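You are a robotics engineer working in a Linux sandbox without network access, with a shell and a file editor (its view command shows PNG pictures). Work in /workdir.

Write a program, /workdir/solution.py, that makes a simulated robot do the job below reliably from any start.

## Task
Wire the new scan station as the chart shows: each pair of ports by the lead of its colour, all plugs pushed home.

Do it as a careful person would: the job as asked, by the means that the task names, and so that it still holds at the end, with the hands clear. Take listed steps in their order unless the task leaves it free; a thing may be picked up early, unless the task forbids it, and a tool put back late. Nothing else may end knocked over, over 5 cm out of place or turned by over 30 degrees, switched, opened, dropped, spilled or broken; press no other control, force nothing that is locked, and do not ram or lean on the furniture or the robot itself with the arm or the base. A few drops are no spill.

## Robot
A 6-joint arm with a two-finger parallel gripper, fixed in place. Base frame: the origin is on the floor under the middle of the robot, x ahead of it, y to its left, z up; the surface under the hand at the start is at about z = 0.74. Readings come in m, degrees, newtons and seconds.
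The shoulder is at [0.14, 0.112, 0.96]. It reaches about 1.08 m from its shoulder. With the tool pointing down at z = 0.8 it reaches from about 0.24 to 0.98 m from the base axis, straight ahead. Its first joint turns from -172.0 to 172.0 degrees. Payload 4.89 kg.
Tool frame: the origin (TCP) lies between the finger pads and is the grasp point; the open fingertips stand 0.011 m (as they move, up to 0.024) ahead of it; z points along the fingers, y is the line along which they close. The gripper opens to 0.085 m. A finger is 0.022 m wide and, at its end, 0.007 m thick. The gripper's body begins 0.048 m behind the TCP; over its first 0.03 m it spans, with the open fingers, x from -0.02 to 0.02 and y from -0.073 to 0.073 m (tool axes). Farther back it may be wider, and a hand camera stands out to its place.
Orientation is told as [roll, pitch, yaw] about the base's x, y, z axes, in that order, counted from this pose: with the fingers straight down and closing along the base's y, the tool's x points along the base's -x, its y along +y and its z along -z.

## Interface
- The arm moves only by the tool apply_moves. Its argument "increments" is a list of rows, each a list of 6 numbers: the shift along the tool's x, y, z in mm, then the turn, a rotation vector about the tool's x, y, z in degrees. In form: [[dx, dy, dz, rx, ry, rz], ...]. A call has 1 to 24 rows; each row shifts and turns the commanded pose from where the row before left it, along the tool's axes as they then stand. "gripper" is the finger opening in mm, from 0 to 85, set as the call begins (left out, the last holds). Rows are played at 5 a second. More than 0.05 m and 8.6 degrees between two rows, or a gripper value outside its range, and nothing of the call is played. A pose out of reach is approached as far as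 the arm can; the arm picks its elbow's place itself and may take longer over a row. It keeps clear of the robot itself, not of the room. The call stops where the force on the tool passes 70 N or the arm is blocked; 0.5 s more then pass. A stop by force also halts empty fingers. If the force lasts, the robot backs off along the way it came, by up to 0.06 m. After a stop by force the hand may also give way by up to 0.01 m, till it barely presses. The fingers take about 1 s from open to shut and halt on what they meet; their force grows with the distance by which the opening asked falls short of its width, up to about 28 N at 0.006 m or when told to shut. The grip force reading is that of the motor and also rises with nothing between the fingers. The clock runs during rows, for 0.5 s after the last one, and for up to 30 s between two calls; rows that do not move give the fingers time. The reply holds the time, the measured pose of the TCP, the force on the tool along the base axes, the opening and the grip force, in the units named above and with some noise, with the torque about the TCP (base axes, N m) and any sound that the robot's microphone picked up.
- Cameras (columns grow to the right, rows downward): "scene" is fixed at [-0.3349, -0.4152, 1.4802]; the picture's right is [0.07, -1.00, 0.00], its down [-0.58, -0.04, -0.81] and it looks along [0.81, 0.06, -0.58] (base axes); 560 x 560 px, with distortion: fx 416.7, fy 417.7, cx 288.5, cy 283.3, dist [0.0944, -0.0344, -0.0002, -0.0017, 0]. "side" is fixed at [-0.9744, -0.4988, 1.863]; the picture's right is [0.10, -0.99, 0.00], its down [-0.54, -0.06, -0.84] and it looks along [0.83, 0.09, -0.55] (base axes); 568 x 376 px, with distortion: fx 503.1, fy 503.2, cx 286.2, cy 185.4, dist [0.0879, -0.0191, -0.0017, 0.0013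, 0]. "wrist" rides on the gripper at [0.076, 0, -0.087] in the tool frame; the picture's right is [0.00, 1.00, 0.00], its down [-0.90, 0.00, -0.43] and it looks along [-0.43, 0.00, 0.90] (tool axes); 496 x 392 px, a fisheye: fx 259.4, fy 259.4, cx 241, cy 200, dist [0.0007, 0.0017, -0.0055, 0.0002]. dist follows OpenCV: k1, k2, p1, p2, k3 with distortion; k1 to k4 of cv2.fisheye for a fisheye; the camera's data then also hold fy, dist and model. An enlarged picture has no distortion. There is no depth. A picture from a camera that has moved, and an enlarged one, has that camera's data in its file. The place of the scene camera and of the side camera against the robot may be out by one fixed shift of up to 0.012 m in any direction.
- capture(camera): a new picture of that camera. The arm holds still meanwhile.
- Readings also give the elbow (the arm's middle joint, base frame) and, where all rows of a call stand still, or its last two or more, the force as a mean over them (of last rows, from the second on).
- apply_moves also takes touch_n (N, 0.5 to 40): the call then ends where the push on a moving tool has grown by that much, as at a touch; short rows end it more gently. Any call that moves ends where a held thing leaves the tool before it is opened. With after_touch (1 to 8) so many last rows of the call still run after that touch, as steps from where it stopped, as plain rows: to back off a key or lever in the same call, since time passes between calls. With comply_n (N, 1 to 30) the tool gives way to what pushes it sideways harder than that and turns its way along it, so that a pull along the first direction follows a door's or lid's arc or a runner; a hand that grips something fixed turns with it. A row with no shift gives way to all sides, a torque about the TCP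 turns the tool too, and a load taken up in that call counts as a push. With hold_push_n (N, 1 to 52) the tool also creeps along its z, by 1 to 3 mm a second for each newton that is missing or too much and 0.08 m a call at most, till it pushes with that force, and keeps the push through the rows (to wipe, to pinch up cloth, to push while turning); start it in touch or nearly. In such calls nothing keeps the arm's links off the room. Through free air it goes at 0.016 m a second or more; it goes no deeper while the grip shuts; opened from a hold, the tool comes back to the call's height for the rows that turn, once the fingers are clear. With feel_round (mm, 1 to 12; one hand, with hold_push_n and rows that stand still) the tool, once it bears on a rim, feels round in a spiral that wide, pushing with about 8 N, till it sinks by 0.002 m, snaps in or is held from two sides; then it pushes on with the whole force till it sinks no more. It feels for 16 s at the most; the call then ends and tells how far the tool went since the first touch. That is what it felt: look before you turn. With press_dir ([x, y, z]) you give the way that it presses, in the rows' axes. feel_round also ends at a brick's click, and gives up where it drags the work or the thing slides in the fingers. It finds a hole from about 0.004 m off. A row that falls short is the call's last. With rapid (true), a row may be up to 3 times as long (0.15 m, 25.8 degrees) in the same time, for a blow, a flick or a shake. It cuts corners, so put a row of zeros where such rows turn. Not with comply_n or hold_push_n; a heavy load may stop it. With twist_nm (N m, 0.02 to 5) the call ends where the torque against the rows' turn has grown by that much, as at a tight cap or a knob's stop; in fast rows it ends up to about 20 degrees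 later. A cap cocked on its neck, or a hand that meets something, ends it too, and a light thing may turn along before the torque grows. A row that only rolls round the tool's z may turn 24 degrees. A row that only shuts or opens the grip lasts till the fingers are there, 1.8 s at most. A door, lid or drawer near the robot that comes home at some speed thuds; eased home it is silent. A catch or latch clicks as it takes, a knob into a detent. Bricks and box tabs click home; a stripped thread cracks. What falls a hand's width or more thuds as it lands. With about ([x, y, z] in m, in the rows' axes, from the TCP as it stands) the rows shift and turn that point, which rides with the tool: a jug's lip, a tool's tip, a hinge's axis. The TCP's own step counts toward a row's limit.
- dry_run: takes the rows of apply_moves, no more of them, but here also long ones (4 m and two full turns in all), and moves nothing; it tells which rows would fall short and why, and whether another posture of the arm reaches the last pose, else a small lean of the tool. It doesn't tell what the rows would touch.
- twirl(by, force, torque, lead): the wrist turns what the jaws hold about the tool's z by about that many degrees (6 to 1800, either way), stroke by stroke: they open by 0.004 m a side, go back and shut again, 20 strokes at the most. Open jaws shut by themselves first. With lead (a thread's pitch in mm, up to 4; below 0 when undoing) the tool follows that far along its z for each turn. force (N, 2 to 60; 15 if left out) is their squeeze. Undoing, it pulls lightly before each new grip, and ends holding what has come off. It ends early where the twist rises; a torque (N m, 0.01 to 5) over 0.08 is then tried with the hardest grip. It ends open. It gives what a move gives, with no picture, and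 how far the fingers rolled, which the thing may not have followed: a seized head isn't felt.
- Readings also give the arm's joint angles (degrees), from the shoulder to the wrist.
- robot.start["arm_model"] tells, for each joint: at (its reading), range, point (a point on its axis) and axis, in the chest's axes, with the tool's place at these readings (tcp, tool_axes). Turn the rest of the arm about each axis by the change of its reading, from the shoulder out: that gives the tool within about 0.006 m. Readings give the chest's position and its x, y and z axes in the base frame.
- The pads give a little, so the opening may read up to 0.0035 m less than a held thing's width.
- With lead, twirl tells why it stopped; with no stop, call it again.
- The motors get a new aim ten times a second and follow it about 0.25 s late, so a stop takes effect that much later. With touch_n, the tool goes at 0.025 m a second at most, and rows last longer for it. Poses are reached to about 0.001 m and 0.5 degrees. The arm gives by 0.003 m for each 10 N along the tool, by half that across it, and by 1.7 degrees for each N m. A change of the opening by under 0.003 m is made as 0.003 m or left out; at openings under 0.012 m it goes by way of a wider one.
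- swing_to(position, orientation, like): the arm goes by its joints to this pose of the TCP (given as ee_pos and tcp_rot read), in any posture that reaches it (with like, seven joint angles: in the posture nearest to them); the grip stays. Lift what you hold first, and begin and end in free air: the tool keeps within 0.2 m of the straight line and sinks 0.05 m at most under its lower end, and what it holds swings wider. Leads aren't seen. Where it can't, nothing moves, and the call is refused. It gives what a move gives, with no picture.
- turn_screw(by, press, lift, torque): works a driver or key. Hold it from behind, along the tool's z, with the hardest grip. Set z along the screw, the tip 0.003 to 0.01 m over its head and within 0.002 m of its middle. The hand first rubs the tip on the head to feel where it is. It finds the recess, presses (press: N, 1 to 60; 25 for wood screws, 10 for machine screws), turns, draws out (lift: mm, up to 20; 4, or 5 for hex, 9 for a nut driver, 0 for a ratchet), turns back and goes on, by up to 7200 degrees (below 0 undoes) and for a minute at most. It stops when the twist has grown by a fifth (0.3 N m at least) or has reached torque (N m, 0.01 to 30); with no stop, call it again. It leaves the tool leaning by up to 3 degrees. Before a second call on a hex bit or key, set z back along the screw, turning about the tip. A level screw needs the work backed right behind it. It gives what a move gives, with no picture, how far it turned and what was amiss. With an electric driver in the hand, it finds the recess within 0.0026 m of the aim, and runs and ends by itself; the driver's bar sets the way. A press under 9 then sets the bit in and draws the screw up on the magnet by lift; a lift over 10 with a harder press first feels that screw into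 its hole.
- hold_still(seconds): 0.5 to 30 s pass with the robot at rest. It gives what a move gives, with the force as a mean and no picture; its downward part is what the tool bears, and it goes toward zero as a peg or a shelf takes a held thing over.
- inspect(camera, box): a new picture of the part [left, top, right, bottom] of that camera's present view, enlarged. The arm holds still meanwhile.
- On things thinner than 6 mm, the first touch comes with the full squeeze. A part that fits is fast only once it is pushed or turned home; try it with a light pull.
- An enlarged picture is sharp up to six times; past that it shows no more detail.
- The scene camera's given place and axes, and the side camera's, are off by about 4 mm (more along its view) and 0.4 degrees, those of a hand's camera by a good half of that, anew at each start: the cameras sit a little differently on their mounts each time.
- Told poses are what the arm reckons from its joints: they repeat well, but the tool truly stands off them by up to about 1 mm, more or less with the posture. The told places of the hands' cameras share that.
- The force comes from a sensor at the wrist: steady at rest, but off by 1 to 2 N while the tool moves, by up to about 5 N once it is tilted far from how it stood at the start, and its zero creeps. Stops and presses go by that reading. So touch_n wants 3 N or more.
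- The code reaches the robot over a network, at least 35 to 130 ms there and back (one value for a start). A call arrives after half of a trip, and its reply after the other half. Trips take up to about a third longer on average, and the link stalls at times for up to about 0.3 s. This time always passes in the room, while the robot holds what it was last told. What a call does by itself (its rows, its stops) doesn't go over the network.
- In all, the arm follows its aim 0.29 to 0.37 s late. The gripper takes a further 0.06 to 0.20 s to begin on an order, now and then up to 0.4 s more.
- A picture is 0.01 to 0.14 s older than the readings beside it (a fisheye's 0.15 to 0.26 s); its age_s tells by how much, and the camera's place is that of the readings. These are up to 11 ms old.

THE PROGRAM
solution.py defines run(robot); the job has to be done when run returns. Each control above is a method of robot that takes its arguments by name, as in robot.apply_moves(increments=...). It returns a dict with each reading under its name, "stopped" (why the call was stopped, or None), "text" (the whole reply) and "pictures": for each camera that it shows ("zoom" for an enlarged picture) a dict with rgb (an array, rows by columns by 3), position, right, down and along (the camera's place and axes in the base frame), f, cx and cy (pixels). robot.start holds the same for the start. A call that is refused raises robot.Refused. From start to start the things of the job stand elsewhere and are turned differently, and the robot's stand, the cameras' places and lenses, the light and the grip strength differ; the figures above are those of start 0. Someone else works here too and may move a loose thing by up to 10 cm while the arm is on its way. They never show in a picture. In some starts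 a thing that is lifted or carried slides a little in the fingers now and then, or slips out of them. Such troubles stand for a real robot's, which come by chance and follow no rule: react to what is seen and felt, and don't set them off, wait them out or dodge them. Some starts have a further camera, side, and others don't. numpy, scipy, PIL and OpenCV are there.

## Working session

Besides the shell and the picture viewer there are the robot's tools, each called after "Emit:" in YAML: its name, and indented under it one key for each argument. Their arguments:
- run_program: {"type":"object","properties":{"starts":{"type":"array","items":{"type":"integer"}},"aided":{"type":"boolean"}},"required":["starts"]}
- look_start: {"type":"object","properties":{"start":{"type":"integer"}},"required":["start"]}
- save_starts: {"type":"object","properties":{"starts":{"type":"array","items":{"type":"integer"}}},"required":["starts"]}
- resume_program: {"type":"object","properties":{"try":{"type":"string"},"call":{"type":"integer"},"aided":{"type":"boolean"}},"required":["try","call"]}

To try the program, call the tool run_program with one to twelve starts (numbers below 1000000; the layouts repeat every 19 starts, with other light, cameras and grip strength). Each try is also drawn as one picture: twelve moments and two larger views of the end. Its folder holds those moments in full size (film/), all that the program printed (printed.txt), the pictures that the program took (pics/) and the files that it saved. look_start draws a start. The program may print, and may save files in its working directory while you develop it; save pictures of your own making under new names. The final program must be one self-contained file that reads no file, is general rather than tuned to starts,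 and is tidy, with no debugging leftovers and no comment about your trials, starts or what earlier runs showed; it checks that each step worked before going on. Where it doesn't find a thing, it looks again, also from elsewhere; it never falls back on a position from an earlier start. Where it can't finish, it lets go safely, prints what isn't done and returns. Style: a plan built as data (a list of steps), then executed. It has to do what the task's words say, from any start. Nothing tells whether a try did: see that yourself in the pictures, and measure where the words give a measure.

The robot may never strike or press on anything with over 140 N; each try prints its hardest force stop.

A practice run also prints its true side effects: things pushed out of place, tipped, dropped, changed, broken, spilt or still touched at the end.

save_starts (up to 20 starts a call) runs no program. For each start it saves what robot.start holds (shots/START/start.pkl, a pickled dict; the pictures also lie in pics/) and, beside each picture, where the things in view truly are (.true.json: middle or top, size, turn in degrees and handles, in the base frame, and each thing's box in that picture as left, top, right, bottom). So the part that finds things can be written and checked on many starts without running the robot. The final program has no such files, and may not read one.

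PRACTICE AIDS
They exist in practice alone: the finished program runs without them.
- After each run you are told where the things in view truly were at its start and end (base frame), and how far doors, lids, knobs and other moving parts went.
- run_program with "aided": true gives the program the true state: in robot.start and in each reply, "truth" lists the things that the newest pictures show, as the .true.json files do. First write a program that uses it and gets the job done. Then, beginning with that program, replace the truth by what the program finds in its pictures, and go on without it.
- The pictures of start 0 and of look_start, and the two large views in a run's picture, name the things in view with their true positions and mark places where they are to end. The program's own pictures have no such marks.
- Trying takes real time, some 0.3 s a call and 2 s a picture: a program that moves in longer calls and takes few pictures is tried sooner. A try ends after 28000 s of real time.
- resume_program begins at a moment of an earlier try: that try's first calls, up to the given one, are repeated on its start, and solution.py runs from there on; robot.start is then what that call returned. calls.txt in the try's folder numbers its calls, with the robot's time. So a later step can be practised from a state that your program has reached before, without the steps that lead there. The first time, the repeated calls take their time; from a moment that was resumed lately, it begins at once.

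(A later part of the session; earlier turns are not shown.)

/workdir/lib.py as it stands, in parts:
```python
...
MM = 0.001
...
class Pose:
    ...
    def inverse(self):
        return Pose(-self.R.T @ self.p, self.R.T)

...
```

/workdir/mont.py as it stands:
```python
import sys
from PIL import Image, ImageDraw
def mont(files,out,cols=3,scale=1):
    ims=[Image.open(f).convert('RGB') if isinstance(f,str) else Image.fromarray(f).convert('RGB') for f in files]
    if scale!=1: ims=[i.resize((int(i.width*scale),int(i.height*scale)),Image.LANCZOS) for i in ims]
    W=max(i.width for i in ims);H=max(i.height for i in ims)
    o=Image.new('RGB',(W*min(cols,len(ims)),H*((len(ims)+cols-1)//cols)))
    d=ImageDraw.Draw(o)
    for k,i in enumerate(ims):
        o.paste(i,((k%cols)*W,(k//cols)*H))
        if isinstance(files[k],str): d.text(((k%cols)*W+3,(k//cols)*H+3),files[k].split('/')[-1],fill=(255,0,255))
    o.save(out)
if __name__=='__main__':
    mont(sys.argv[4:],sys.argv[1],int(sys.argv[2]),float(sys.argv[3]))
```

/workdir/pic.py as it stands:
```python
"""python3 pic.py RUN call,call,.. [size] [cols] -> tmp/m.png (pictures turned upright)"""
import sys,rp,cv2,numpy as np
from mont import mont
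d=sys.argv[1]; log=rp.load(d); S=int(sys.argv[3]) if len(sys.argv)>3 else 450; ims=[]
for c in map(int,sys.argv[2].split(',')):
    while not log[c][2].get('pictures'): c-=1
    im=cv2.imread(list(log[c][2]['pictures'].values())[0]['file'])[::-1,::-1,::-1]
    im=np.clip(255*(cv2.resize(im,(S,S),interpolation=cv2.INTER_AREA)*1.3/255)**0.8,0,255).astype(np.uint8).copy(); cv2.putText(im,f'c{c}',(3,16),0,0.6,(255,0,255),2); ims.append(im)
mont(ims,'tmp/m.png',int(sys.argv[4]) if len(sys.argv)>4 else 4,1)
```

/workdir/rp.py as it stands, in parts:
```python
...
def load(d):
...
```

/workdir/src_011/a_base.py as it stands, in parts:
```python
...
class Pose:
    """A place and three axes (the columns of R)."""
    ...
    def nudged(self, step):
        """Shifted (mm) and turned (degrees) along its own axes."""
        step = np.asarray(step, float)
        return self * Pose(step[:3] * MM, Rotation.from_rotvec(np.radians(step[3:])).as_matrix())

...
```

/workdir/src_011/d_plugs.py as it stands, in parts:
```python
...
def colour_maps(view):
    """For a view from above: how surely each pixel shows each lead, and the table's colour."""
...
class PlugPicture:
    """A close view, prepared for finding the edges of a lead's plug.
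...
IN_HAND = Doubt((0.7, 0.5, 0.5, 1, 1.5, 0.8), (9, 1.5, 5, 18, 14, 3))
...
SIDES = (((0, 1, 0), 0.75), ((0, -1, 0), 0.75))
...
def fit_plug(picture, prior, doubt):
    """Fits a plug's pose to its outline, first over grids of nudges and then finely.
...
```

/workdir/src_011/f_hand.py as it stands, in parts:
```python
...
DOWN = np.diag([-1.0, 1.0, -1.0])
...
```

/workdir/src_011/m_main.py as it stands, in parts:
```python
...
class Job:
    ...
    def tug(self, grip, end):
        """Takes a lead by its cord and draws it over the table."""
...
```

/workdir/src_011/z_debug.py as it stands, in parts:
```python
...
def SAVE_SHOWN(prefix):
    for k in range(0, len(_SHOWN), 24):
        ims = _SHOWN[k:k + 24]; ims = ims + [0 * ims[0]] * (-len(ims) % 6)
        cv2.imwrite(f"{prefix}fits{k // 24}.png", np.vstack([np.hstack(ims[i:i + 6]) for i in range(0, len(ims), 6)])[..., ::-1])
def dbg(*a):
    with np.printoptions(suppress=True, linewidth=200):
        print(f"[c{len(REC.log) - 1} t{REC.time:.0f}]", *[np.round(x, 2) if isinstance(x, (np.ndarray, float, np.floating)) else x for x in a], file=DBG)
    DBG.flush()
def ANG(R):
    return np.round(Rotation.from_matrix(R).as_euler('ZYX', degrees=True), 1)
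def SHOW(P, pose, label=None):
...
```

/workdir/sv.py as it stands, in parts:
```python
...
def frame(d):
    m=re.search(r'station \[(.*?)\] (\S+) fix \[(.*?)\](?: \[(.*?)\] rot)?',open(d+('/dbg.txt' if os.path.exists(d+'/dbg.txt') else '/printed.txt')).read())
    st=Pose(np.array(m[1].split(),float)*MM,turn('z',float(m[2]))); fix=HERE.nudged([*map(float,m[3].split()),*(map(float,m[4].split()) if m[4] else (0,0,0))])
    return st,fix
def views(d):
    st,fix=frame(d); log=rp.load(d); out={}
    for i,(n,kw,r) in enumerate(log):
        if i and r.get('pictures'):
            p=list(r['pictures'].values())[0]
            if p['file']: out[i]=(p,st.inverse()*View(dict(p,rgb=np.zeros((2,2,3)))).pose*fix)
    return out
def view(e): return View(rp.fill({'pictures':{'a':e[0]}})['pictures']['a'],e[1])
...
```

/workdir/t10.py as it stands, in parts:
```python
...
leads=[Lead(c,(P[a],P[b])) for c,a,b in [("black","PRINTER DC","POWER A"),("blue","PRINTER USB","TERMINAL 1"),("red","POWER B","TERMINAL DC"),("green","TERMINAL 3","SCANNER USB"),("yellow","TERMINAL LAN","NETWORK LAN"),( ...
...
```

View /workdir/tmp/m1.png

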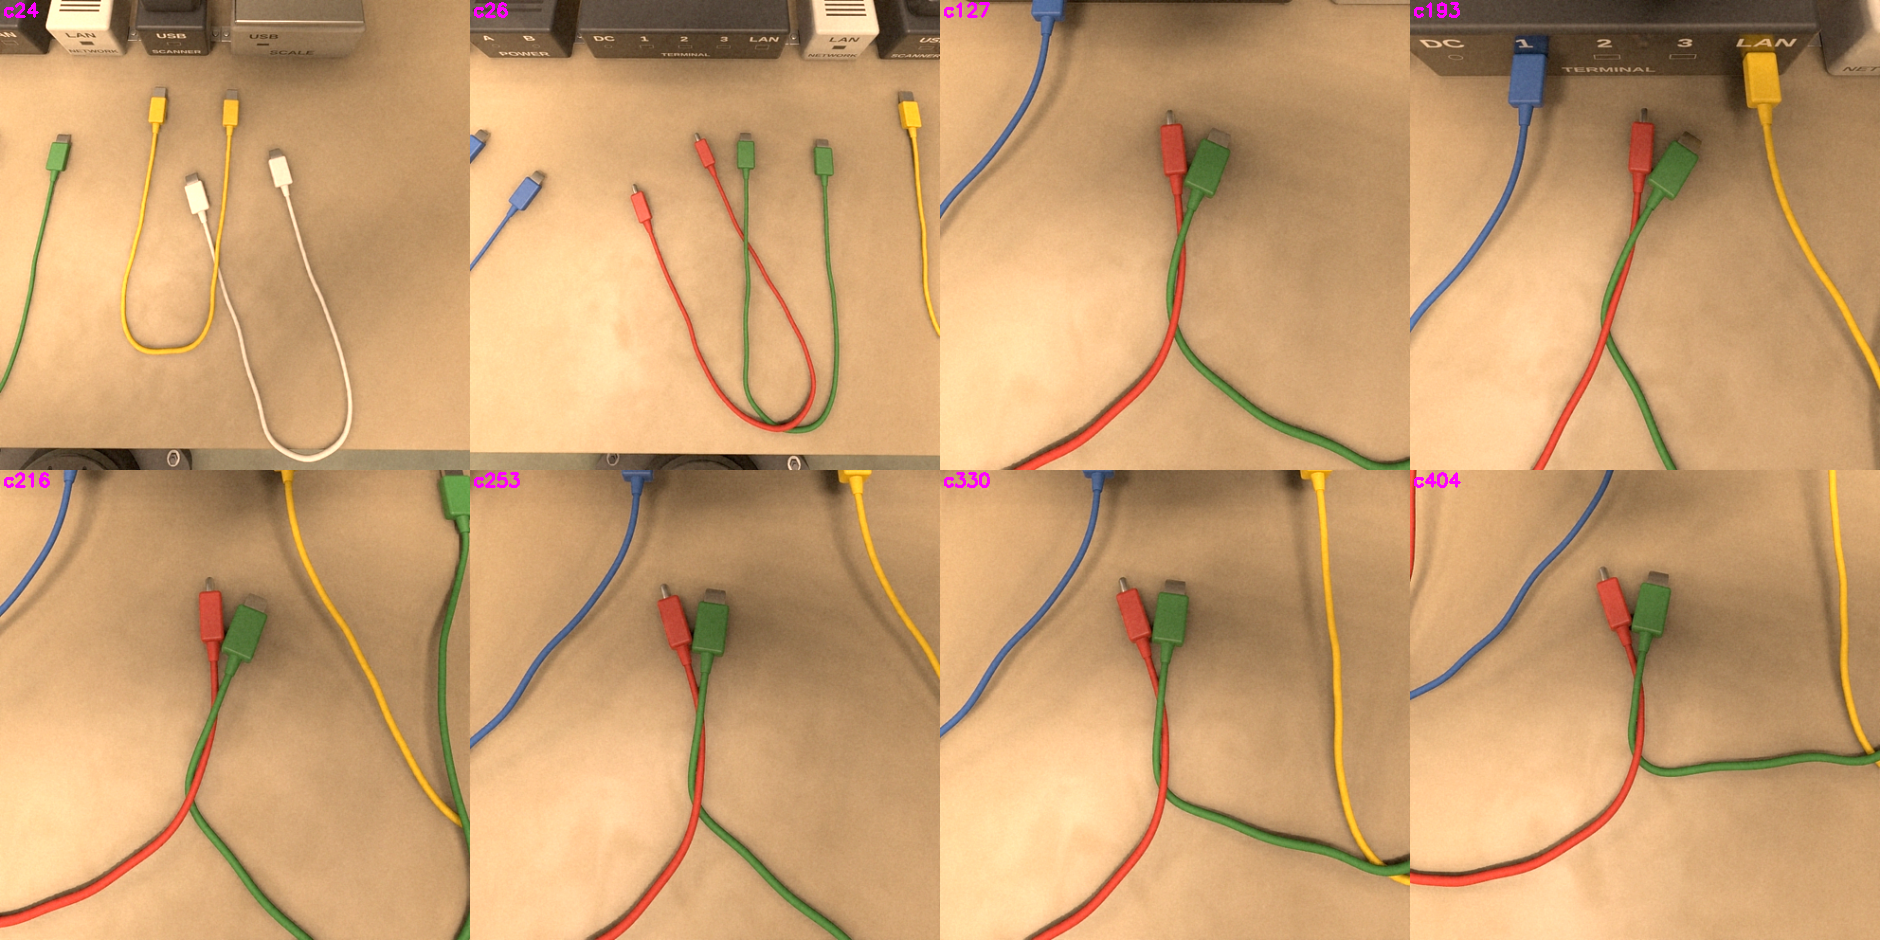

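View /workdir/tmp/m2.png

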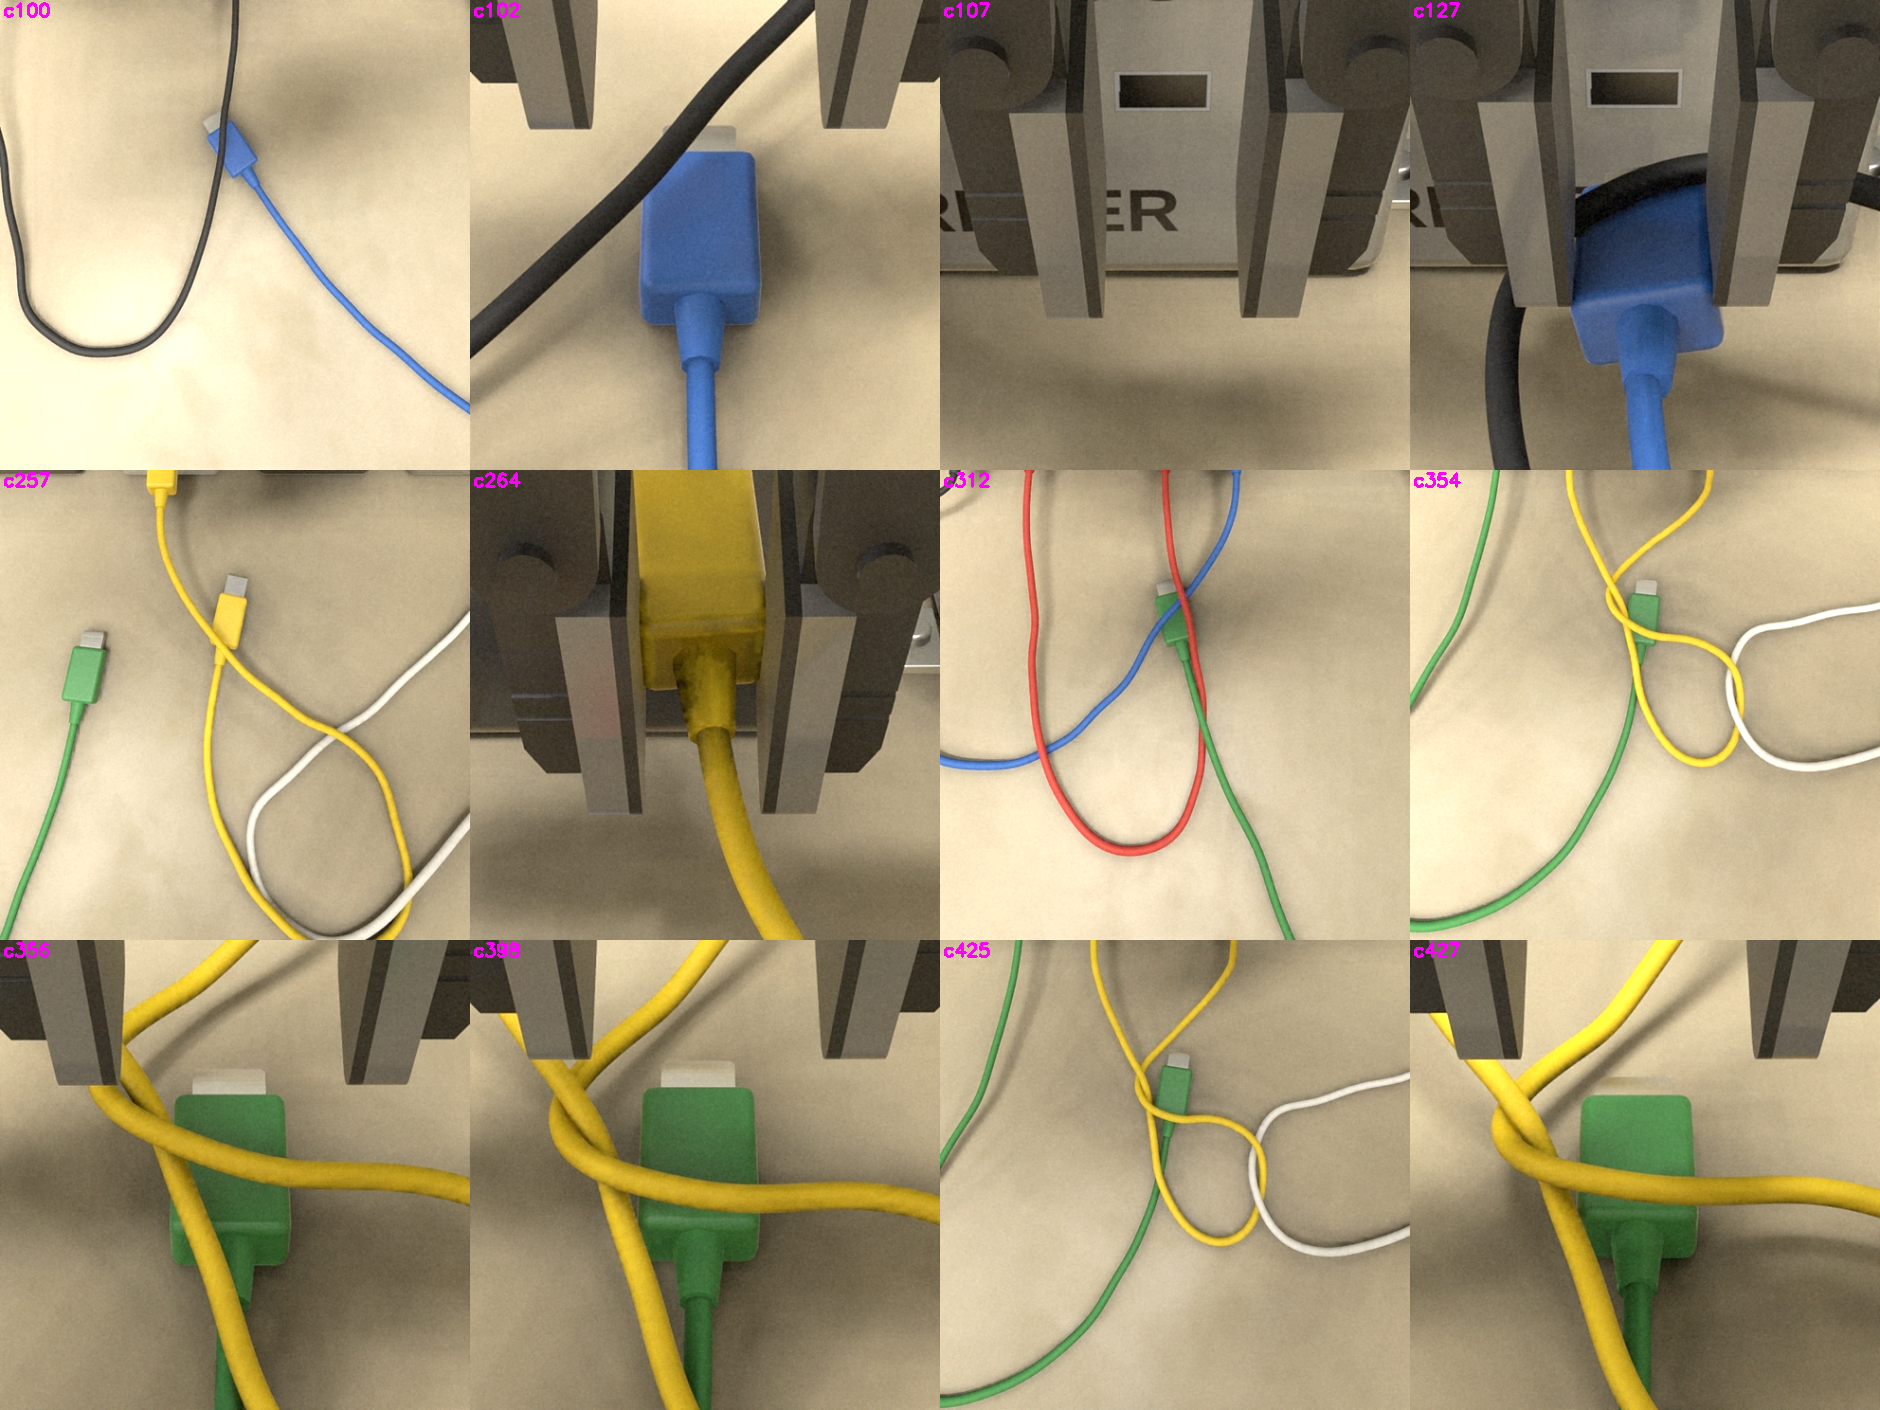

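View /workdir/tmp/m3.png

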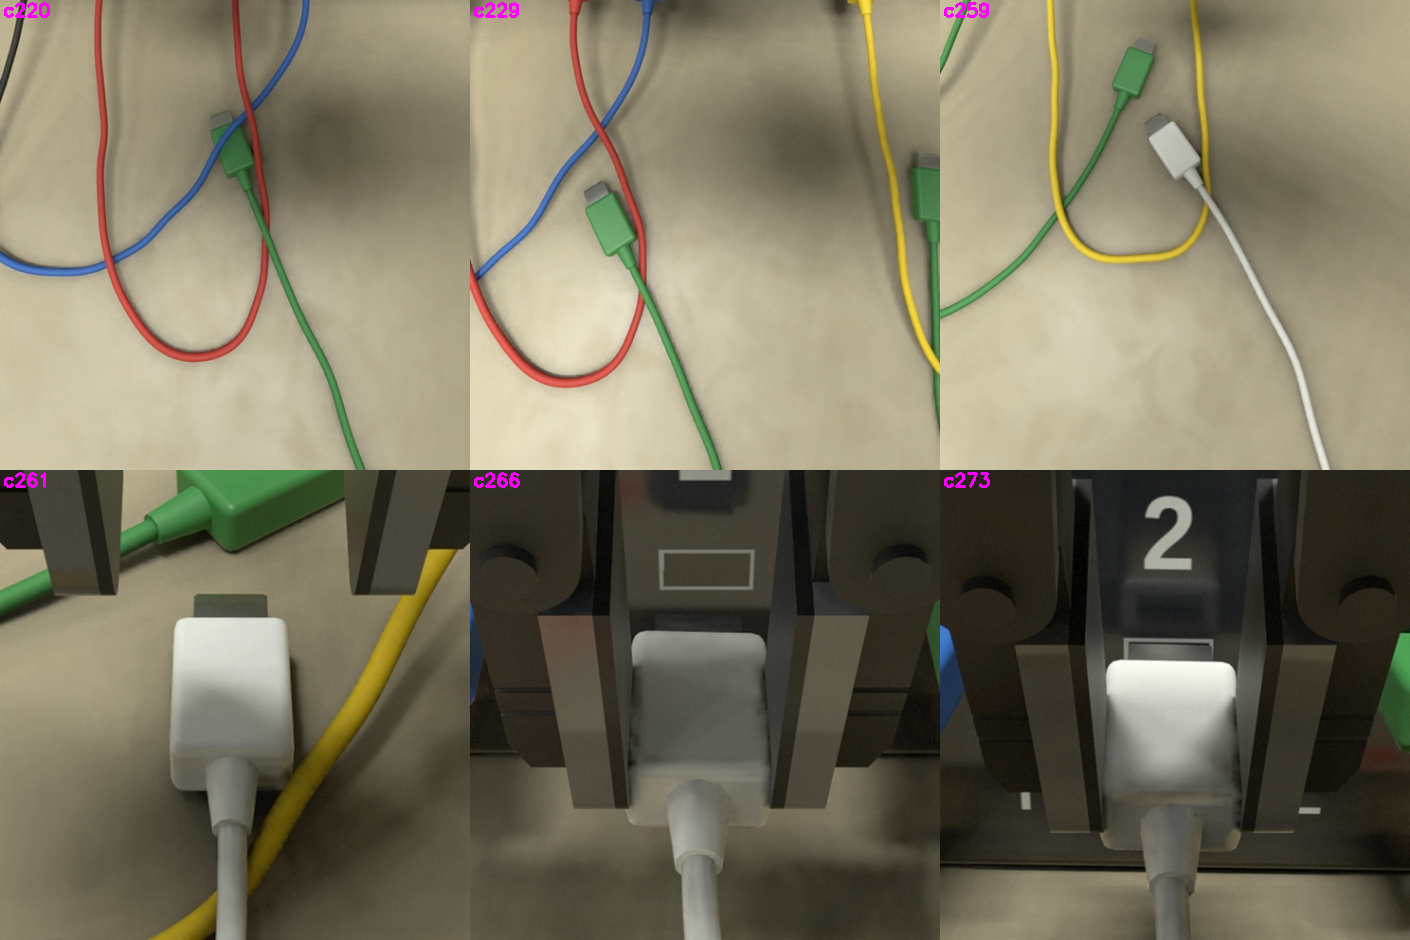

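```bash
cd /workdir && cat > calls.py <<'EOF'
"""python3 calls.py RUN a b : calls a..b in the station frame"""
import sys,rp,sv,numpy as np
from lib import *
d=sys.argv[1]; st,fix=sv.frame(d); log=rp.load(d); inv=st.inverse()
for i in range(int(sys.argv[2]),min(int(sys.argv[3])+1,len(log))):
    n,kw,r=log[i]
    if 'ee_pos' not in r: print(i,n); continue
    R=inv.R@Rotation.from_euler("xyz", r["tcp_rot"], degrees=True).as_matrix()
    print(i,n,len(kw.get('increments',[])),{k:v for k,v in kw.items() if k not in('increments','camera','box')},'t',round(r['time']),np.round(inv(r['ee_pos'])/MM,1),'F',np.round(inv.R@r['ft_force'],1),'w',round(r['gripper_width']*1e3,1),r.get('grasp_force'),r['stopped'] or '',r.get('heard') or '')
EOF
python3 calls.py runs/012_start16 102 112; echo; python3 calls.py runs/012_start16 122 131; echo; python3 calls.py runs/012_start16 259 268; echo; python3 calls.py runs/012_start13 143 152; echo;  python3 calls.py runs/012_start13 162 172; grep -n "70 N\|force" runs/012_start1[36]/calls.txt | head
```

```text
102 inspect
103 apply_moves 4 {} t 167 [-203.1 -131.2   46.2] F [ 0.  -0.6  0.3] w 25.7 0.1  
104 apply_moves 7 {'touch_n': 6} t 169 [-205.8 -128.2   31.3] F [-0.5  0.6  2.7] w 25.7 0.0  
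105 apply_moves 4 {'gripper': 0.0} t 170 [-206.  -128.7   33.7] F [ 0.7 -2.5  3.5] w 18.3 41.2 stopped in row 1: the force on the tool passed its limit at 70 N (the readings are from after the stop); the commanded pose is now the measured one 
106 apply_moves 15 {} t 174 [-299.2  -46.2   68.3] F [-0.1 -0.8  0.2] w 16.4 0.1  
107 inspect
108 apply_moves 14 {} t 178 [-206.2 -127.8   51.7] F [-0.1 -0.5  0.4] w 16.4 0.0  
109 apply_moves 7 {'touch_n': 4} t 180 [-206.1 -127.8   35.7] F [-0.1 -0.6  0.5] w 16.4 0.1 stopped in row 7: the force on the tool changed by as much as was asked; the commanded pose now lies on the row's line, as far along as the tool got 
110 apply_moves 4 {'gripper': 26.0} t 181 [-206.1 -127.8   35.8] F [ 0.1 -0.8  0.3] w 26.5 0.1  
111 apply_moves 5 {} t 183 [-200.5 -136.6   83.6] F [ 0.1 -0.6  0.2] w 26.5 0.1  
112 apply_moves 10 {} t 186 [-298.7  -99.4  364.2] F [ 0.4 -0.2 -0.1] w 26.5 0.1  

122 apply_moves 4 {} t 202 [-203.8 -120.6   45.3] F [ 0.1 -0.3  0.3] w 26.5 0.0  
123 apply_moves 6 {'touch_n': 6} t 204 [-206.1 -117.3   31.8] F [-0.1  0.1  2.9] w 26.5 0.4  
124 apply_moves 4 {'gripper': 0.0} t 206 [-206.5 -117.2   34.2] F [-0.7 -1.8  9.6] w 18.3 41.4  
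125 apply_moves 15 {} t 209 [-299.1  -45.6   63.7] F [ 1.6 -1.3  0.2] w 18.3 42.4  
126 apply_moves 3 {} t 210 [-299.9  -45.2   68.8] F [ 2.  -1.3 -0.3] w 18.3 41.7  
127 inspect
128 apply_moves 14 {} t 214 [-207.1 -116.7   52.2] F [ 0.3 -0.1  0.4] w 18.3 41.9  
129 apply_moves 7 {'touch_n': 4} t 216 [-207.1 -117.    38.1] F [ 0.1 -0.4  0. ] w 18.3 41.2 stopped in row 6: the force on the tool changed by as much as was asked; the commanded pose now lies on the row's line, as far along as the tool got 
130 apply_moves 4 {'gripper': 26.0} t 218 [-207.1 -117.    38.2] F [ 0.3 -0.3  0.2] w 25.7 0.1  
131 apply_moves 5 {} t 220 [-200.4 -125.3   85.4] F [ 0.2 -0.6  0.3] w 25.7 0.1  

259 inspect
260 apply_moves 4 {} t 432 [ 204.  -104.5   46.2] F [-0.1 -0.6  0.4] w 23.8 0.1  
261 apply_moves 7 {'touch_n': 6} t 434 [ 204.5 -100.8   31.8] F [-1.1  0.8  2.9] w 24.2 0.9  
262 apply_moves 4 {'gripper': 0.0} t 436 [ 204.4 -101.6   30.6] F [-1.1  1.   1.9] w 16.4 41.7  
263 apply_moves 14 {} t 440 [ 84.2 -51.   63.3] F [ 0.1 -0.9  0.2] w 16.4 41.8  
264 inspect
265 apply_moves 14 {} t 444 [ 205.  -101.3   48.4] F [-0.3 -0.6  0.4] w 16.4 42.0  
266 apply_moves 7 {'touch_n': 4} t 446 [ 204.8 -101.9   30.8] F [-0.1 -0.6  0.2] w 16.4 41.6  
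267 apply_moves 4 {'gripper': 24.0} t 447 [ 204.8 -101.9   30.9] F [ 0.  -0.6  0.4] w 25.0 0.1  
268 apply_moves 5 {} t 449 [ 202.  -112.    77.6] F [-0.1 -0.8  0.1] w 25.0 0.1  

143 inspect
144 apply_moves 4 {} t 243 [244.1 -84.1  45.5] F [-0.6 -1.3  1. ] w 23.6 0.0  
145 apply_moves 6 {'touch_n': 6} t 245 [244.8 -77.2  31.8] F [ 0.2 -1.8  2.2] w 24.0 0.1  
146 apply_moves 4 {'gripper': 0.0} t 247 [244.8 -77.5  32.2] F [-0.7 -2.   4.5] w 16.4 41.1  
147 apply_moves 16 {} t 251 [ 84.2 -52.9  64.5] F [-0.3 -2.   0.2] w 16.8 41.0  
148 inspect
149 apply_moves 16 {} t 256 [245.6 -90.7  51.5] F [-0.2 -0.9  0. ] w 16.8 40.7  
150 apply_moves 7 {'touch_n': 4} t 258 [245.6 -90.5  34.7] F [-0.5 -0.4  0.3] w 16.4 41.2  
151 apply_moves 4 {'gripper': 24.0} t 260 [245.6 -90.5  34.7] F [-0.6 -0.9  0. ] w 24.0 0.1  
152 apply_moves 5 {} t 261 [ 244.6 -106.8   79.3] F [-0.1 -1.2  0. ] w 24.0 0.1  

162 inspect
163 apply_moves 4 {} t 281 [243.5 -84.7  46.4] F [-0.4 -1.3 -0.3] w 24.0 0.0  
164 apply_moves 7 {'touch_n': 6} t 283 [244.3 -81.6  30.5] F [-0.3 -1.   0.1] w 24.0 0.1  
165 apply_moves 4 {'gripper': 0.0} t 285 [244.3 -81.8  30.5] F [-0.4 -0.9  0.1] w 16.0 40.7  
166 apply_moves 16 {} t 289 [ 83.4 -50.2  63.3] F [-0.5 -0.8 -0.3] w 16.0 40.7  pop
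167 inspect
168 apply_moves 4 {} t 291 [ 84.2 -37.5  63.2] F [-0.1 -1.6 -0.1] w 16.0 41.0  
169 apply_moves 3 {} t 292 [ 84.3 -37.6  64.4] F [-0.4 -1.5 -0.6] w 16.0 40.7  
170 apply_moves 3 {} t 294 [ 84.2 -37.6  64.3] F [-0.4 -1.2 -0.3] w 16.0 41.2  
171 apply_moves 7 {} t 296 [ 83.9 -30.9  63.5] F [ 0.8 -4.6 -1.6] w 16.0 40.9  
172 apply_moves 5 {} t 298 [ 84.1 -26.9  63.4] F [ 0.1 -6.   0.4] w 16.0 40.3  
```

```bash
cd /workdir && python3 - <<'EOF'
import rp,glob
for d in sorted(glob.glob('runs/01[12]_*')):
    try: log=rp.load(d)
    except Exception as e: print(d,e); continue
    for i,(n,kw,r) in enumerate(log):
        s=r.get('stopped')
        if s and 'touch' not in s: print(d,i,n,s[:200])
        h=r.get('heard')
        if h and 'snap' not in str(h): print(d,i,'HEARD',h)
EOF
python3 pic.py runs/012_start13 141,143,148,160,162,168 470 3 && cp tmp/m.png tmp/m1.png;  python3 pic.py runs/012_start14 216,218,223,230,237,271 470 3
```

```text
runs/011_start3 306 apply_moves stopped in row 5: the force on the tool changed by as much as was asked; the commanded pose now lies on the row's line, as far along as the tool got
runs/011_start3 320 apply_moves stopped in row 4: the force on the tool changed by as much as was asked; the commanded pose now lies on the row's line, as far along as the tool got
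runs/012_start13 131 apply_moves stopped in row 5: the force on the tool changed by as much as was asked; the commanded pose now lies on the row's line, as far along as the tool got
runs/012_start13 166 HEARD pop
runs/012_start13 197 apply_moves stopped in row 5: the force on the tool changed by as much as was asked; the commanded pose now lies on the row's line, as far along as the tool got
runs/012_start13 220 apply_moves stopped in row 5: the force on the tool changed by as much as was asked; the commanded pose now lies on the row's line, as far along as the tool got
runs/012_start13 234 apply_moves stopped in row 4: the force on the tool passed its limit at 70 N (the readings are from after the stop); the commanded pose is now the measured one
runs/012_start13 257 apply_moves stopped in row 5: the force on the tool changed by as much as was asked; the commanded pose now lies on the row's line, as far along as the tool got
runs/012_start13 320 apply_moves stopped in row 5: the force on the tool changed by as much as was asked; the commanded pose now lies on the row's line, as far along as the tool got
runs/012_start13 334 apply_moves stopped in row 5: the force on the tool changed by as much as was asked; the commanded pose now lies on the row's line, as far along as the tool got
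runs/012_start13 348 apply_moves stopped in row 4: the force on the tool changed by as much as was asked; the commanded pose now lies on the row's line, as far along as the tool got
runs/012_start13 371 apply_moves stopped in row 4: the force on the tool changed by as much as was asked; the commanded pose now lies on the row's line, as far along as the tool got
runs/012_start13 385 apply_moves stopped in row 4: the force on the tool changed by as much as was asked; the commanded pose now lies on the row's line, as far along as the tool got
runs/012_start13 409 apply_moves stopped in row 5: the force on the tool changed by as much as was asked; the commanded pose now lies on the row's line, as far along as the tool got
runs/012_start13 423 apply_moves stopped in row 4: the force on the tool changed by as much as was asked; the commanded pose now lies on the row's line, as far along as the tool got
runs/012_start14 245 apply_moves stopped in row 6: the force on the tool changed by as much as was asked; the commanded pose now lies on the row's line, as far along as the tool got
runs/012_start16 105 apply_moves stopped in row 1: the force on the tool passed its limit at 70 N (the readings are from after the stop); the commanded pose is now the measured one
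runs/012_start16 109 apply_moves stopped in row 7: the force on the tool changed by as much as was asked; the commanded pose now lies on the row's line, as far along as the tool got
runs/012_start16 129 apply_moves stopped in row 6: the force on the tool changed by as much as was asked; the commanded pose now lies on the row's line, as far along as the tool got
runs/012_start16 358 apply_moves stopped in row 5: the force on the tool changed by as much as was asked; the commanded pose now lies on the row's line, as far along as the tool got
runs/012_start16 372 apply_moves stopped in row 5: the force on the tool changed by as much as was asked; the commanded pose now lies on the row's line, as far along as the tool got
runs/012_start16 386 apply_moves stopped in row 5: the force on the tool changed by as much as was asked; the commanded pose now lies on the row's line, as far along as the tool got
runs/012_start16 415 apply_moves stopped in row 5: the force on the tool changed by as much as was asked; the commanded pose now lies on the row's line, as far along as the tool got
runs/012_start16 430 apply_moves stopped in row 6: the force on the tool changed by as much as was asked; the commanded pose now lies on the row's line, as far along as the tool got
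```

View /workdir/tmp/m1.png

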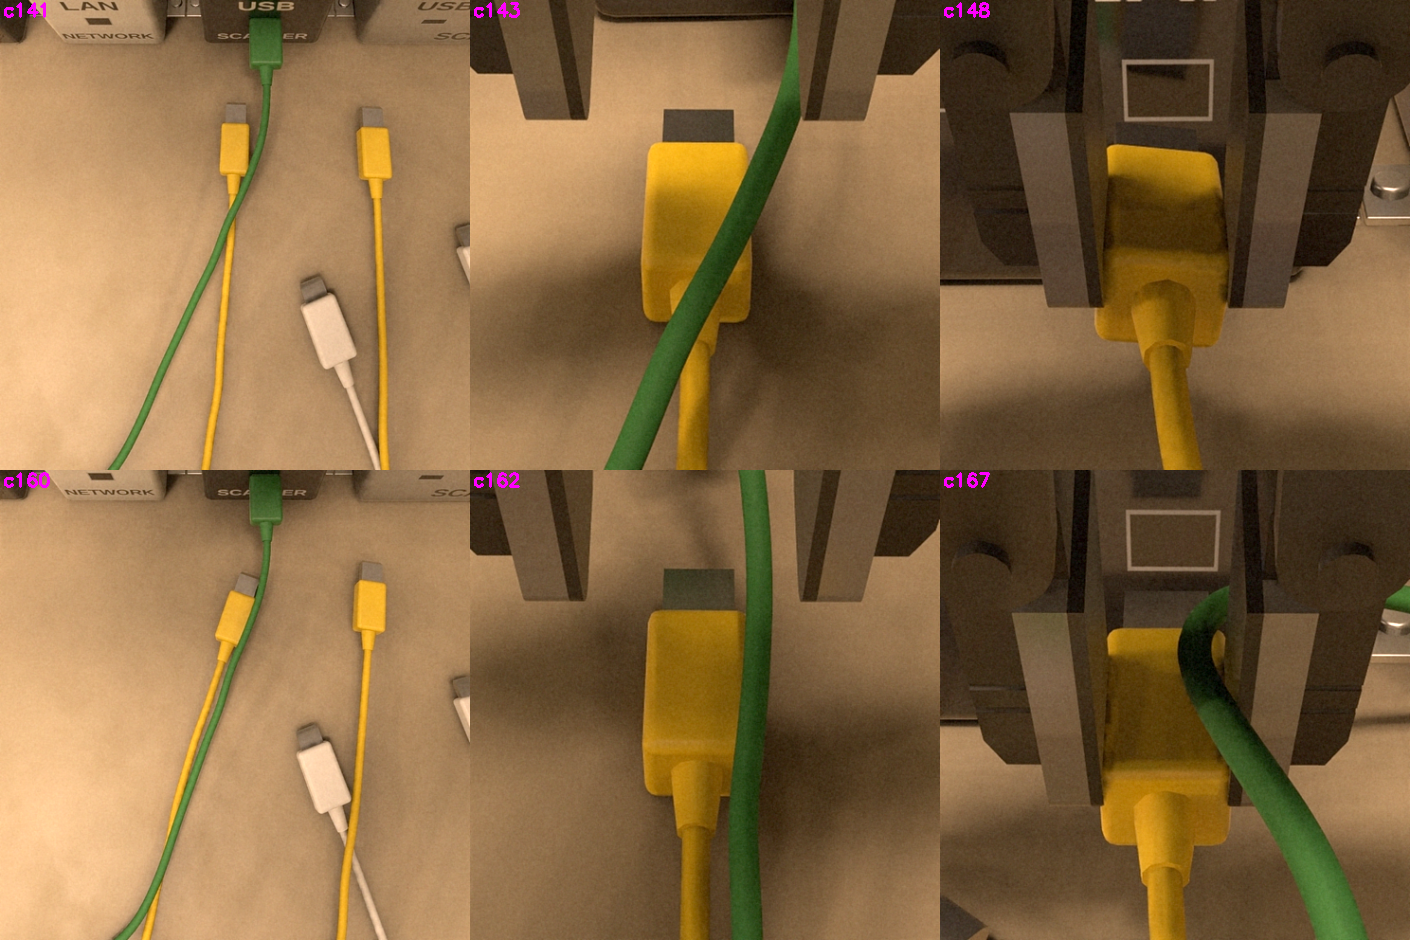

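View /workdir/tmp/m.png

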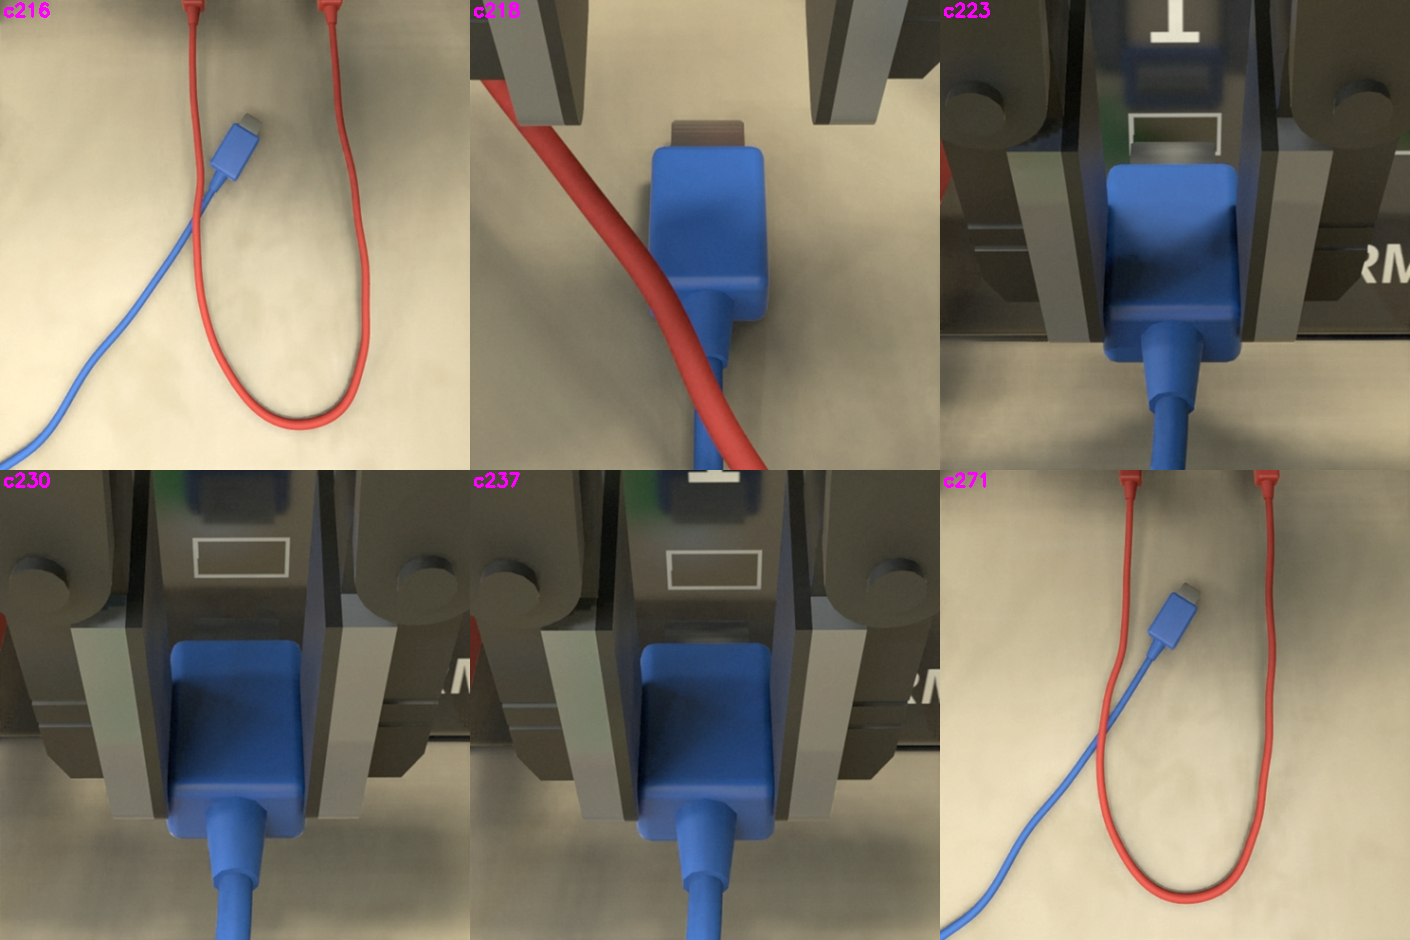

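```bash
cd /workdir && cat t11.py t10.py rp.py | head -120; sed -n '/c216/,/c251/p' runs/012_start14/dbg.txt | cut -c1-150; ls runs/012_start18
```

```text
# close fits with propped priors on recorded tries
import sys,re,lib,time
from sv import *
from t10 import leads
def fits(d,want=None):
    A=views(d); L=open(d+('/dbg.txt' if os.path.exists(d+'/dbg.txt') else '/printed.txt')).read().split('\n')
    for ln in L:
        m=re.match(r'\[c(\d+) t\d+\] == (\w+)',ln)
        if m: lead=[l for l in leads if l.colour==m[2]][0]
        m=re.match(r'\[c(\d+) t\d+\]  (above|close) \[(.*?)\] \[(.*?)\] (\S+)',ln)
        if m:
            c=int(m[1]); pose=Pose(np.array(m[3].split(),float)*MM,Rotation.from_euler('ZYX',np.array(m[4].split(),float),degrees=True).as_matrix())
            if m[2]=='above': above=(c,pose)
            else: yield lead,A[above[0]],above[1],A[c],pose,float(m[5]),c
if __name__=='__main__':
  for d in sys.argv[1:]:
    for lead,va,pa,vc,pc,sup,c in fits(d):
        if sup>0.88: continue
        t=time.time(); table=colour_maps(view(va))[1]; P=PlugPicture(view(vc),lead,table)
        p,s=best_fit(P,propped(pa,va[1].p),ON_TABLE); print(d[5:],c,lead.colour,sup,np.round(pc.p/MM,1),'->',round(s,2),np.round(p.p/MM,1),ANG(p.R),round(time.time()-t,1))
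        P.edges(p,2.5*MM) if 0 else None
        fit_plug(P,p,ON_TABLE); SHOW(P,p,f'{d[5:]} {c}')
  SAVE_SHOWN('tmp/')
# planner on recorded first surveys
import sys,time,lib,pickle
from sv import *
lib.dbg=lambda *a: print(*a) if a[0]=='order' else None
P={p.name:p for p in PORTS}
leads=[Lead(c,(P[a],P[b])) for c,a,b in [("black","PRINTER DC","POWER A"),("blue","PRINTER USB","TERMINAL 1"),("red","POWER B","TERMINAL DC"),("green","TERMINAL 3","SCANNER USB"),("yellow","TERMINAL LAN","NETWORK LAN"),("white","TERMINAL 2","SCALE USB")]]
if __name__=='__main__':
  for d in sys.argv[1:]:
    A,G=surveys(d); t=time.time(); T=TableMap([view(A[i]) for i in G[0]],leads,{}); loose={}
    for l in leads: loose.update(match_plugs(l,T.plugs(l),{}))
    t1=time.time(); wiring_order(leads,loose,T); print(len(loose),t1-t,time.time()-t1)
"""offline replay of a recorded try: python3 rp.py RUN_DIR"""
import glob,json,sys,numpy as np
from PIL import Image
def load(d):
    log=json.load(open(d+'/log.json'))
    fs=sorted(glob.glob(d+'/pics/[0-9]*.png'),key=lambda f:int(f.split('/')[-1].split('_')[0])); first=[f for f in fs if '/000_' in f]; rest=[f for f in fs if '/000_' not in f]
    k=0
    for i,(name,kw,r) in enumerate(log):
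        for c,p in (r.get('pictures') or {}).items():
            if i==0:
                ff=[f for f in first if c in f.split('/')[-1]]; p['file']=ff[0] if ff else None
            else:
                p['file']=rest[k] if k<len(rest) else None; k+=1
    return log
def fill(r):
    r=dict(r)
    if r.get('pictures'): r['pictures']={c:dict(p,rgb=np.array(Image.open(p['file']).convert('RGB'))) for c,p in r['pictures'].items()}
    return r
class Diverged(BaseException): pass
class Fake:
    offline=True
    class Refused(Exception): pass
    def __init__(s,d): s.log=load(d); s.i=0; s.start=fill(s.log[0][2])
    def __getattr__(s,name):
        def call(**kw):
            s.i+=1
            if s.i>=len(s.log) or s.log[s.i][0]!=name: raise Diverged(f'call {s.i}: {name} vs {s.log[s.i][0] if s.i<len(s.log) else None}')
            return fill(s.log[s.i][2])
        return call
def picfile(d,call):
    log=load(d); return list(log[call][2]['pictures'].values())[0]['file']
if __name__=='__main__':
    import lib
    try: lib.run(Fake(sys.argv[1]))
    except Diverged as e: print('DIVERGED',e)
    lib.SAVE_SHOWN('tmp/')
[c216 t355]  spots blue [0.91]
[c216 t355]  above [-139.91 -102.39    5.5 ] [58.5  0.   0. ] 1.0 moved [ 0.09 -0.39  0.  ]
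[c216 t355]  room Way(tilt=12, raised=True) 13.34 riding 0
[c218 t359]  close [-140.15 -102.79    8.32] [59.2 13.9  0.4] 0.83
[c220 t363]  landed True [-0.16 -0.27  0.48]
[c221 t365]  grip 18.0 [-3.33 -0.   23.96]
[c223 t369]  held [-0.    0.26 -0.13] [ -0.4 -14.6  -0. ] 1.0
[c223 t369]  port True [ 0.06  0.   -0.35]
[c227 t376]  push 1.97 [  0.36 -10.68   4.3 ] set()
[c228 t377]  ease 2.0 [-0.14 -0.99  2.7 ] set()
[c230 t379]  held [0.37 0.07 0.16] [-0.1 -0.  -0.1] 1.0
[c230 t379]  port True [-0.22  0.    1.38]
[c234 t386]  push 2.16 [ 2.2  -9.55  0.8 ] set()
[c235 t387]  ease 2.18 [ 2.05 -1.34 -1.6 ] set()
[c237 t389]  held [-0.23  0.13 -0.16] [ 0.1  0.1 -0.1] 1.0
[c237 t389]  port True [-0.1   0.   -1.11]
[c241 t396]  push -1.54 [  1.63 -20.29   4.2 ] set()
[c242 t397]  ease -1.64 [ 0.14 -3.54  0.5 ] set()
[c247 t408] TROUBLE the blue plug does not go into TERMINAL 1
[c249 t410]  in port TERMINAL 1 [0. 0. 0.] [90.  0.  0.] 0.0
[c251 t412]  in port TERMINAL 1 [0. 0. 0.] [90.  0.  0.] 0.0
calls.txt
dbg.txt
film
film.png
fits0.png
fits1.png
log.json
pics
printed.txt
solution.py
```

```bash
cd /workdir && cat > t13.py <<'EOF'
# in-hand fits of a recorded try
import sys,re,lib
from sv import *
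from t10 import leads,P
d='runs/012_start18'; A=views(d); log=rp.load(d); st,fix=frame(d)
def tool(c):
    r=log[c][2]
    while 'ee_pos' not in r: c-=1; r=log[c][2]
    return st.inverse()*Pose(np.array(r['ee_pos']),Rotation.from_euler("xyz", r["tcp_rot"], degrees=True).as_matrix()@DOWN)
plug=Pose(np.array([160.08,-166.65,5.6])*MM,Rotation.from_euler('ZYX',[125.5,2.9,0.1],degrees=True).as_matrix())
held=tool(264).inverse()*plug; table=colour_maps(view(A[259]))[1]; lead=leads[5]
for c in (266,273):
    for droop in (0,20,-20):
        pic=PlugPicture(view(A[c]),lead,table,SIDES); g=(tool(c)*held)
        try:
            p,s=fit_plug(pic,g.nudged([0,0,0,0,droop,0]),IN_HAND); ch=g.inverse()*p; print(c,droop,np.round(ch.p/MM,1),ANG(ch.R),round(s,2), np.round(p.inverse()(pic.view.pose.p)/MM)); SHOW(pic,p,f'{c} {droop}')
        except Exception as e: print(c,droop,e)
SAVE_SHOWN('tmp/')
EOF
python3 t13.py
```

```text
266 0 [ 3.2 -0.   0.2] [ -0.1  -0.4 -12.6] 0.7 [-109.  -18.   88.]
266 20 [1.5 0.  4.2] [-0.4 19.   0.5] 0.84 [-129.    1.   45.]
266 -20 [-0.7 -0.5 -0.4] [  0.2 -19.9   0.7] 0.49 [-69.   4. 120.]
273 0 [ 0.  -0.1  0. ] [  0.9  -1.2 -11.9] 0.66 [-105.  -16.   90.]
273 20 [ 1.5 -0.4  4.2] [-0.  19.5  0.6] 0.82 [-130.    2.   44.]
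273 -20 [-0.9 -0.1 -0.4] [ -0.4 -20.1   0.4] 0.63 [-69.   2. 120.]
```

View /workdir/tmp/fits0.png

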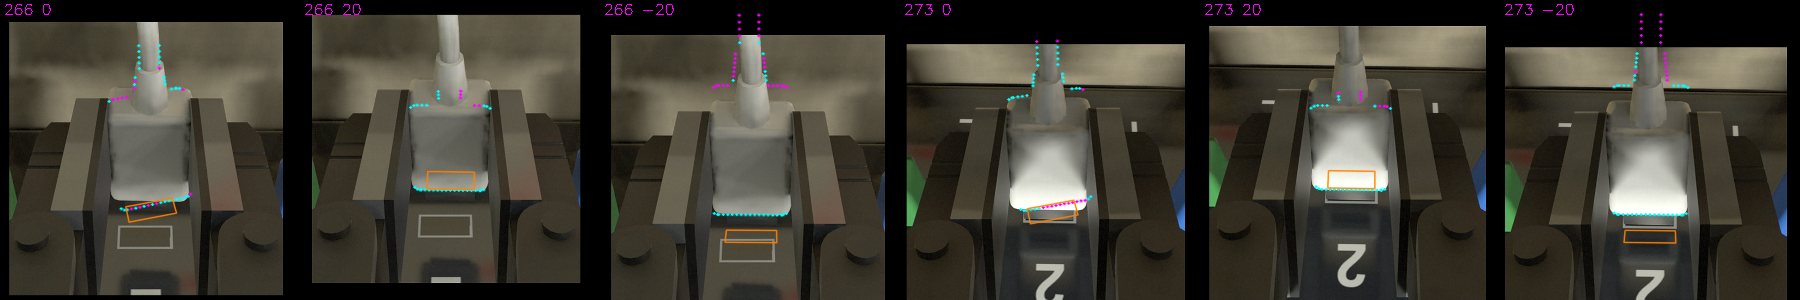

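```bash
cd /workdir && cat > tugs.py <<'EOF'
import sys,re,numpy as np
nums=lambda s:[float(x) for x in re.findall(r'-?\d+\.?\d*(?:e[-+]\d+)?',s.replace('np.float64',''))]
for d in sys.argv[1:]:
    last=None; tug=None; ok=False
    for ln in open(d+'/dbg.txt'):
        m=re.match(r'\[c(\d+) t(\d+)\] +(\S+) (.*)',ln)
        if not m: continue
        if m[3]=='tug': tug=nums(m[4]); ok=False
        if m[3]=='cord': ok=True
        if m[3]=='above':
            v=nums(m[4])
            if tug and ok:
                h=np.radians(last[3]); dx,dy=v[0]-last[0],v[1]-last[1]
                print(d[5:],m[1],'k',tug[1],'back',tug[2],'side',tug[3],'-> back',round(-(dx*np.cos(h)+dy*np.sin(h))),'side',round(-dx*np.sin(h)+dy*np.cos(h)),'turn',round(v[3]-last[3]))
            last=v; tug=None; ok=False
EOF
python3 tugs.py runs/011_* runs/012_*; grep -h "room" runs/01[12]_*/dbg.txt | sed 's/.*room //; s/) .*//' | sort | uniq -c
```

```text
011_start0 186 k 6.0 back 0.0 side 60.0 -> back -9 side 45 turn -13
011_start1 183 k 2.0 back 20.0 side -30.0 -> back 19 side -29 turn -3
011_start2 206 k 2.0 back 40.0 side 15.0 -> back 36 side 12 turn -14
011_start3 157 k 4.0 back 60.0 side 0.0 -> back 60 side 0 turn 5
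011_start3 339 k 12.0 back 40.0 side 60.0 -> back 20 side 14 turn -44
011_start4 236 k 4.0 back 60.0 side 0.0 -> back 59 side 2 turn -7
011_start9 87 k 2.0 back 80.0 side 15.0 -> back 78 side 13 turn 1
011_start9 260 k 12.0 back 20.0 side -30.0 -> back 18 side -14 turn 10
012_start13 216 k 2.0 back 60.0 side -45.0 -> back 62 side -26 turn 9
012_start13 253 k 2.0 back 0.0 side 45.0 -> back -3 side 61 turn 17
012_start13 367 k 2.0 back 20.0 side -45.0 -> back 18 side -46 turn -11
012_start13 404 k 2.0 back 40.0 side 60.0 -> back 33 side 57 turn 7
012_start16 148 k 2.0 back 20.0 side -15.0 -> back 21 side -14 turn -1
012_start16 321 k 12.0 back 20.0 side -75.0 -> back 30 side -8 turn 25
012_start18 229 k 10.0 back 20.0 side -75.0 -> back 30 side -16 turn 10
012_start8 310 k 2.0 back 20.0 side -15.0 -> back 18 side -15 turn -1
      1 None -inf riding 0
    201 Way(tilt=12, raised=False
     45 Way(tilt=12, raised=True
      5 Way(tilt=20, raised=False
      8 Way(tilt=20, raised=True
      6 Way(tilt=28, raised=False
```

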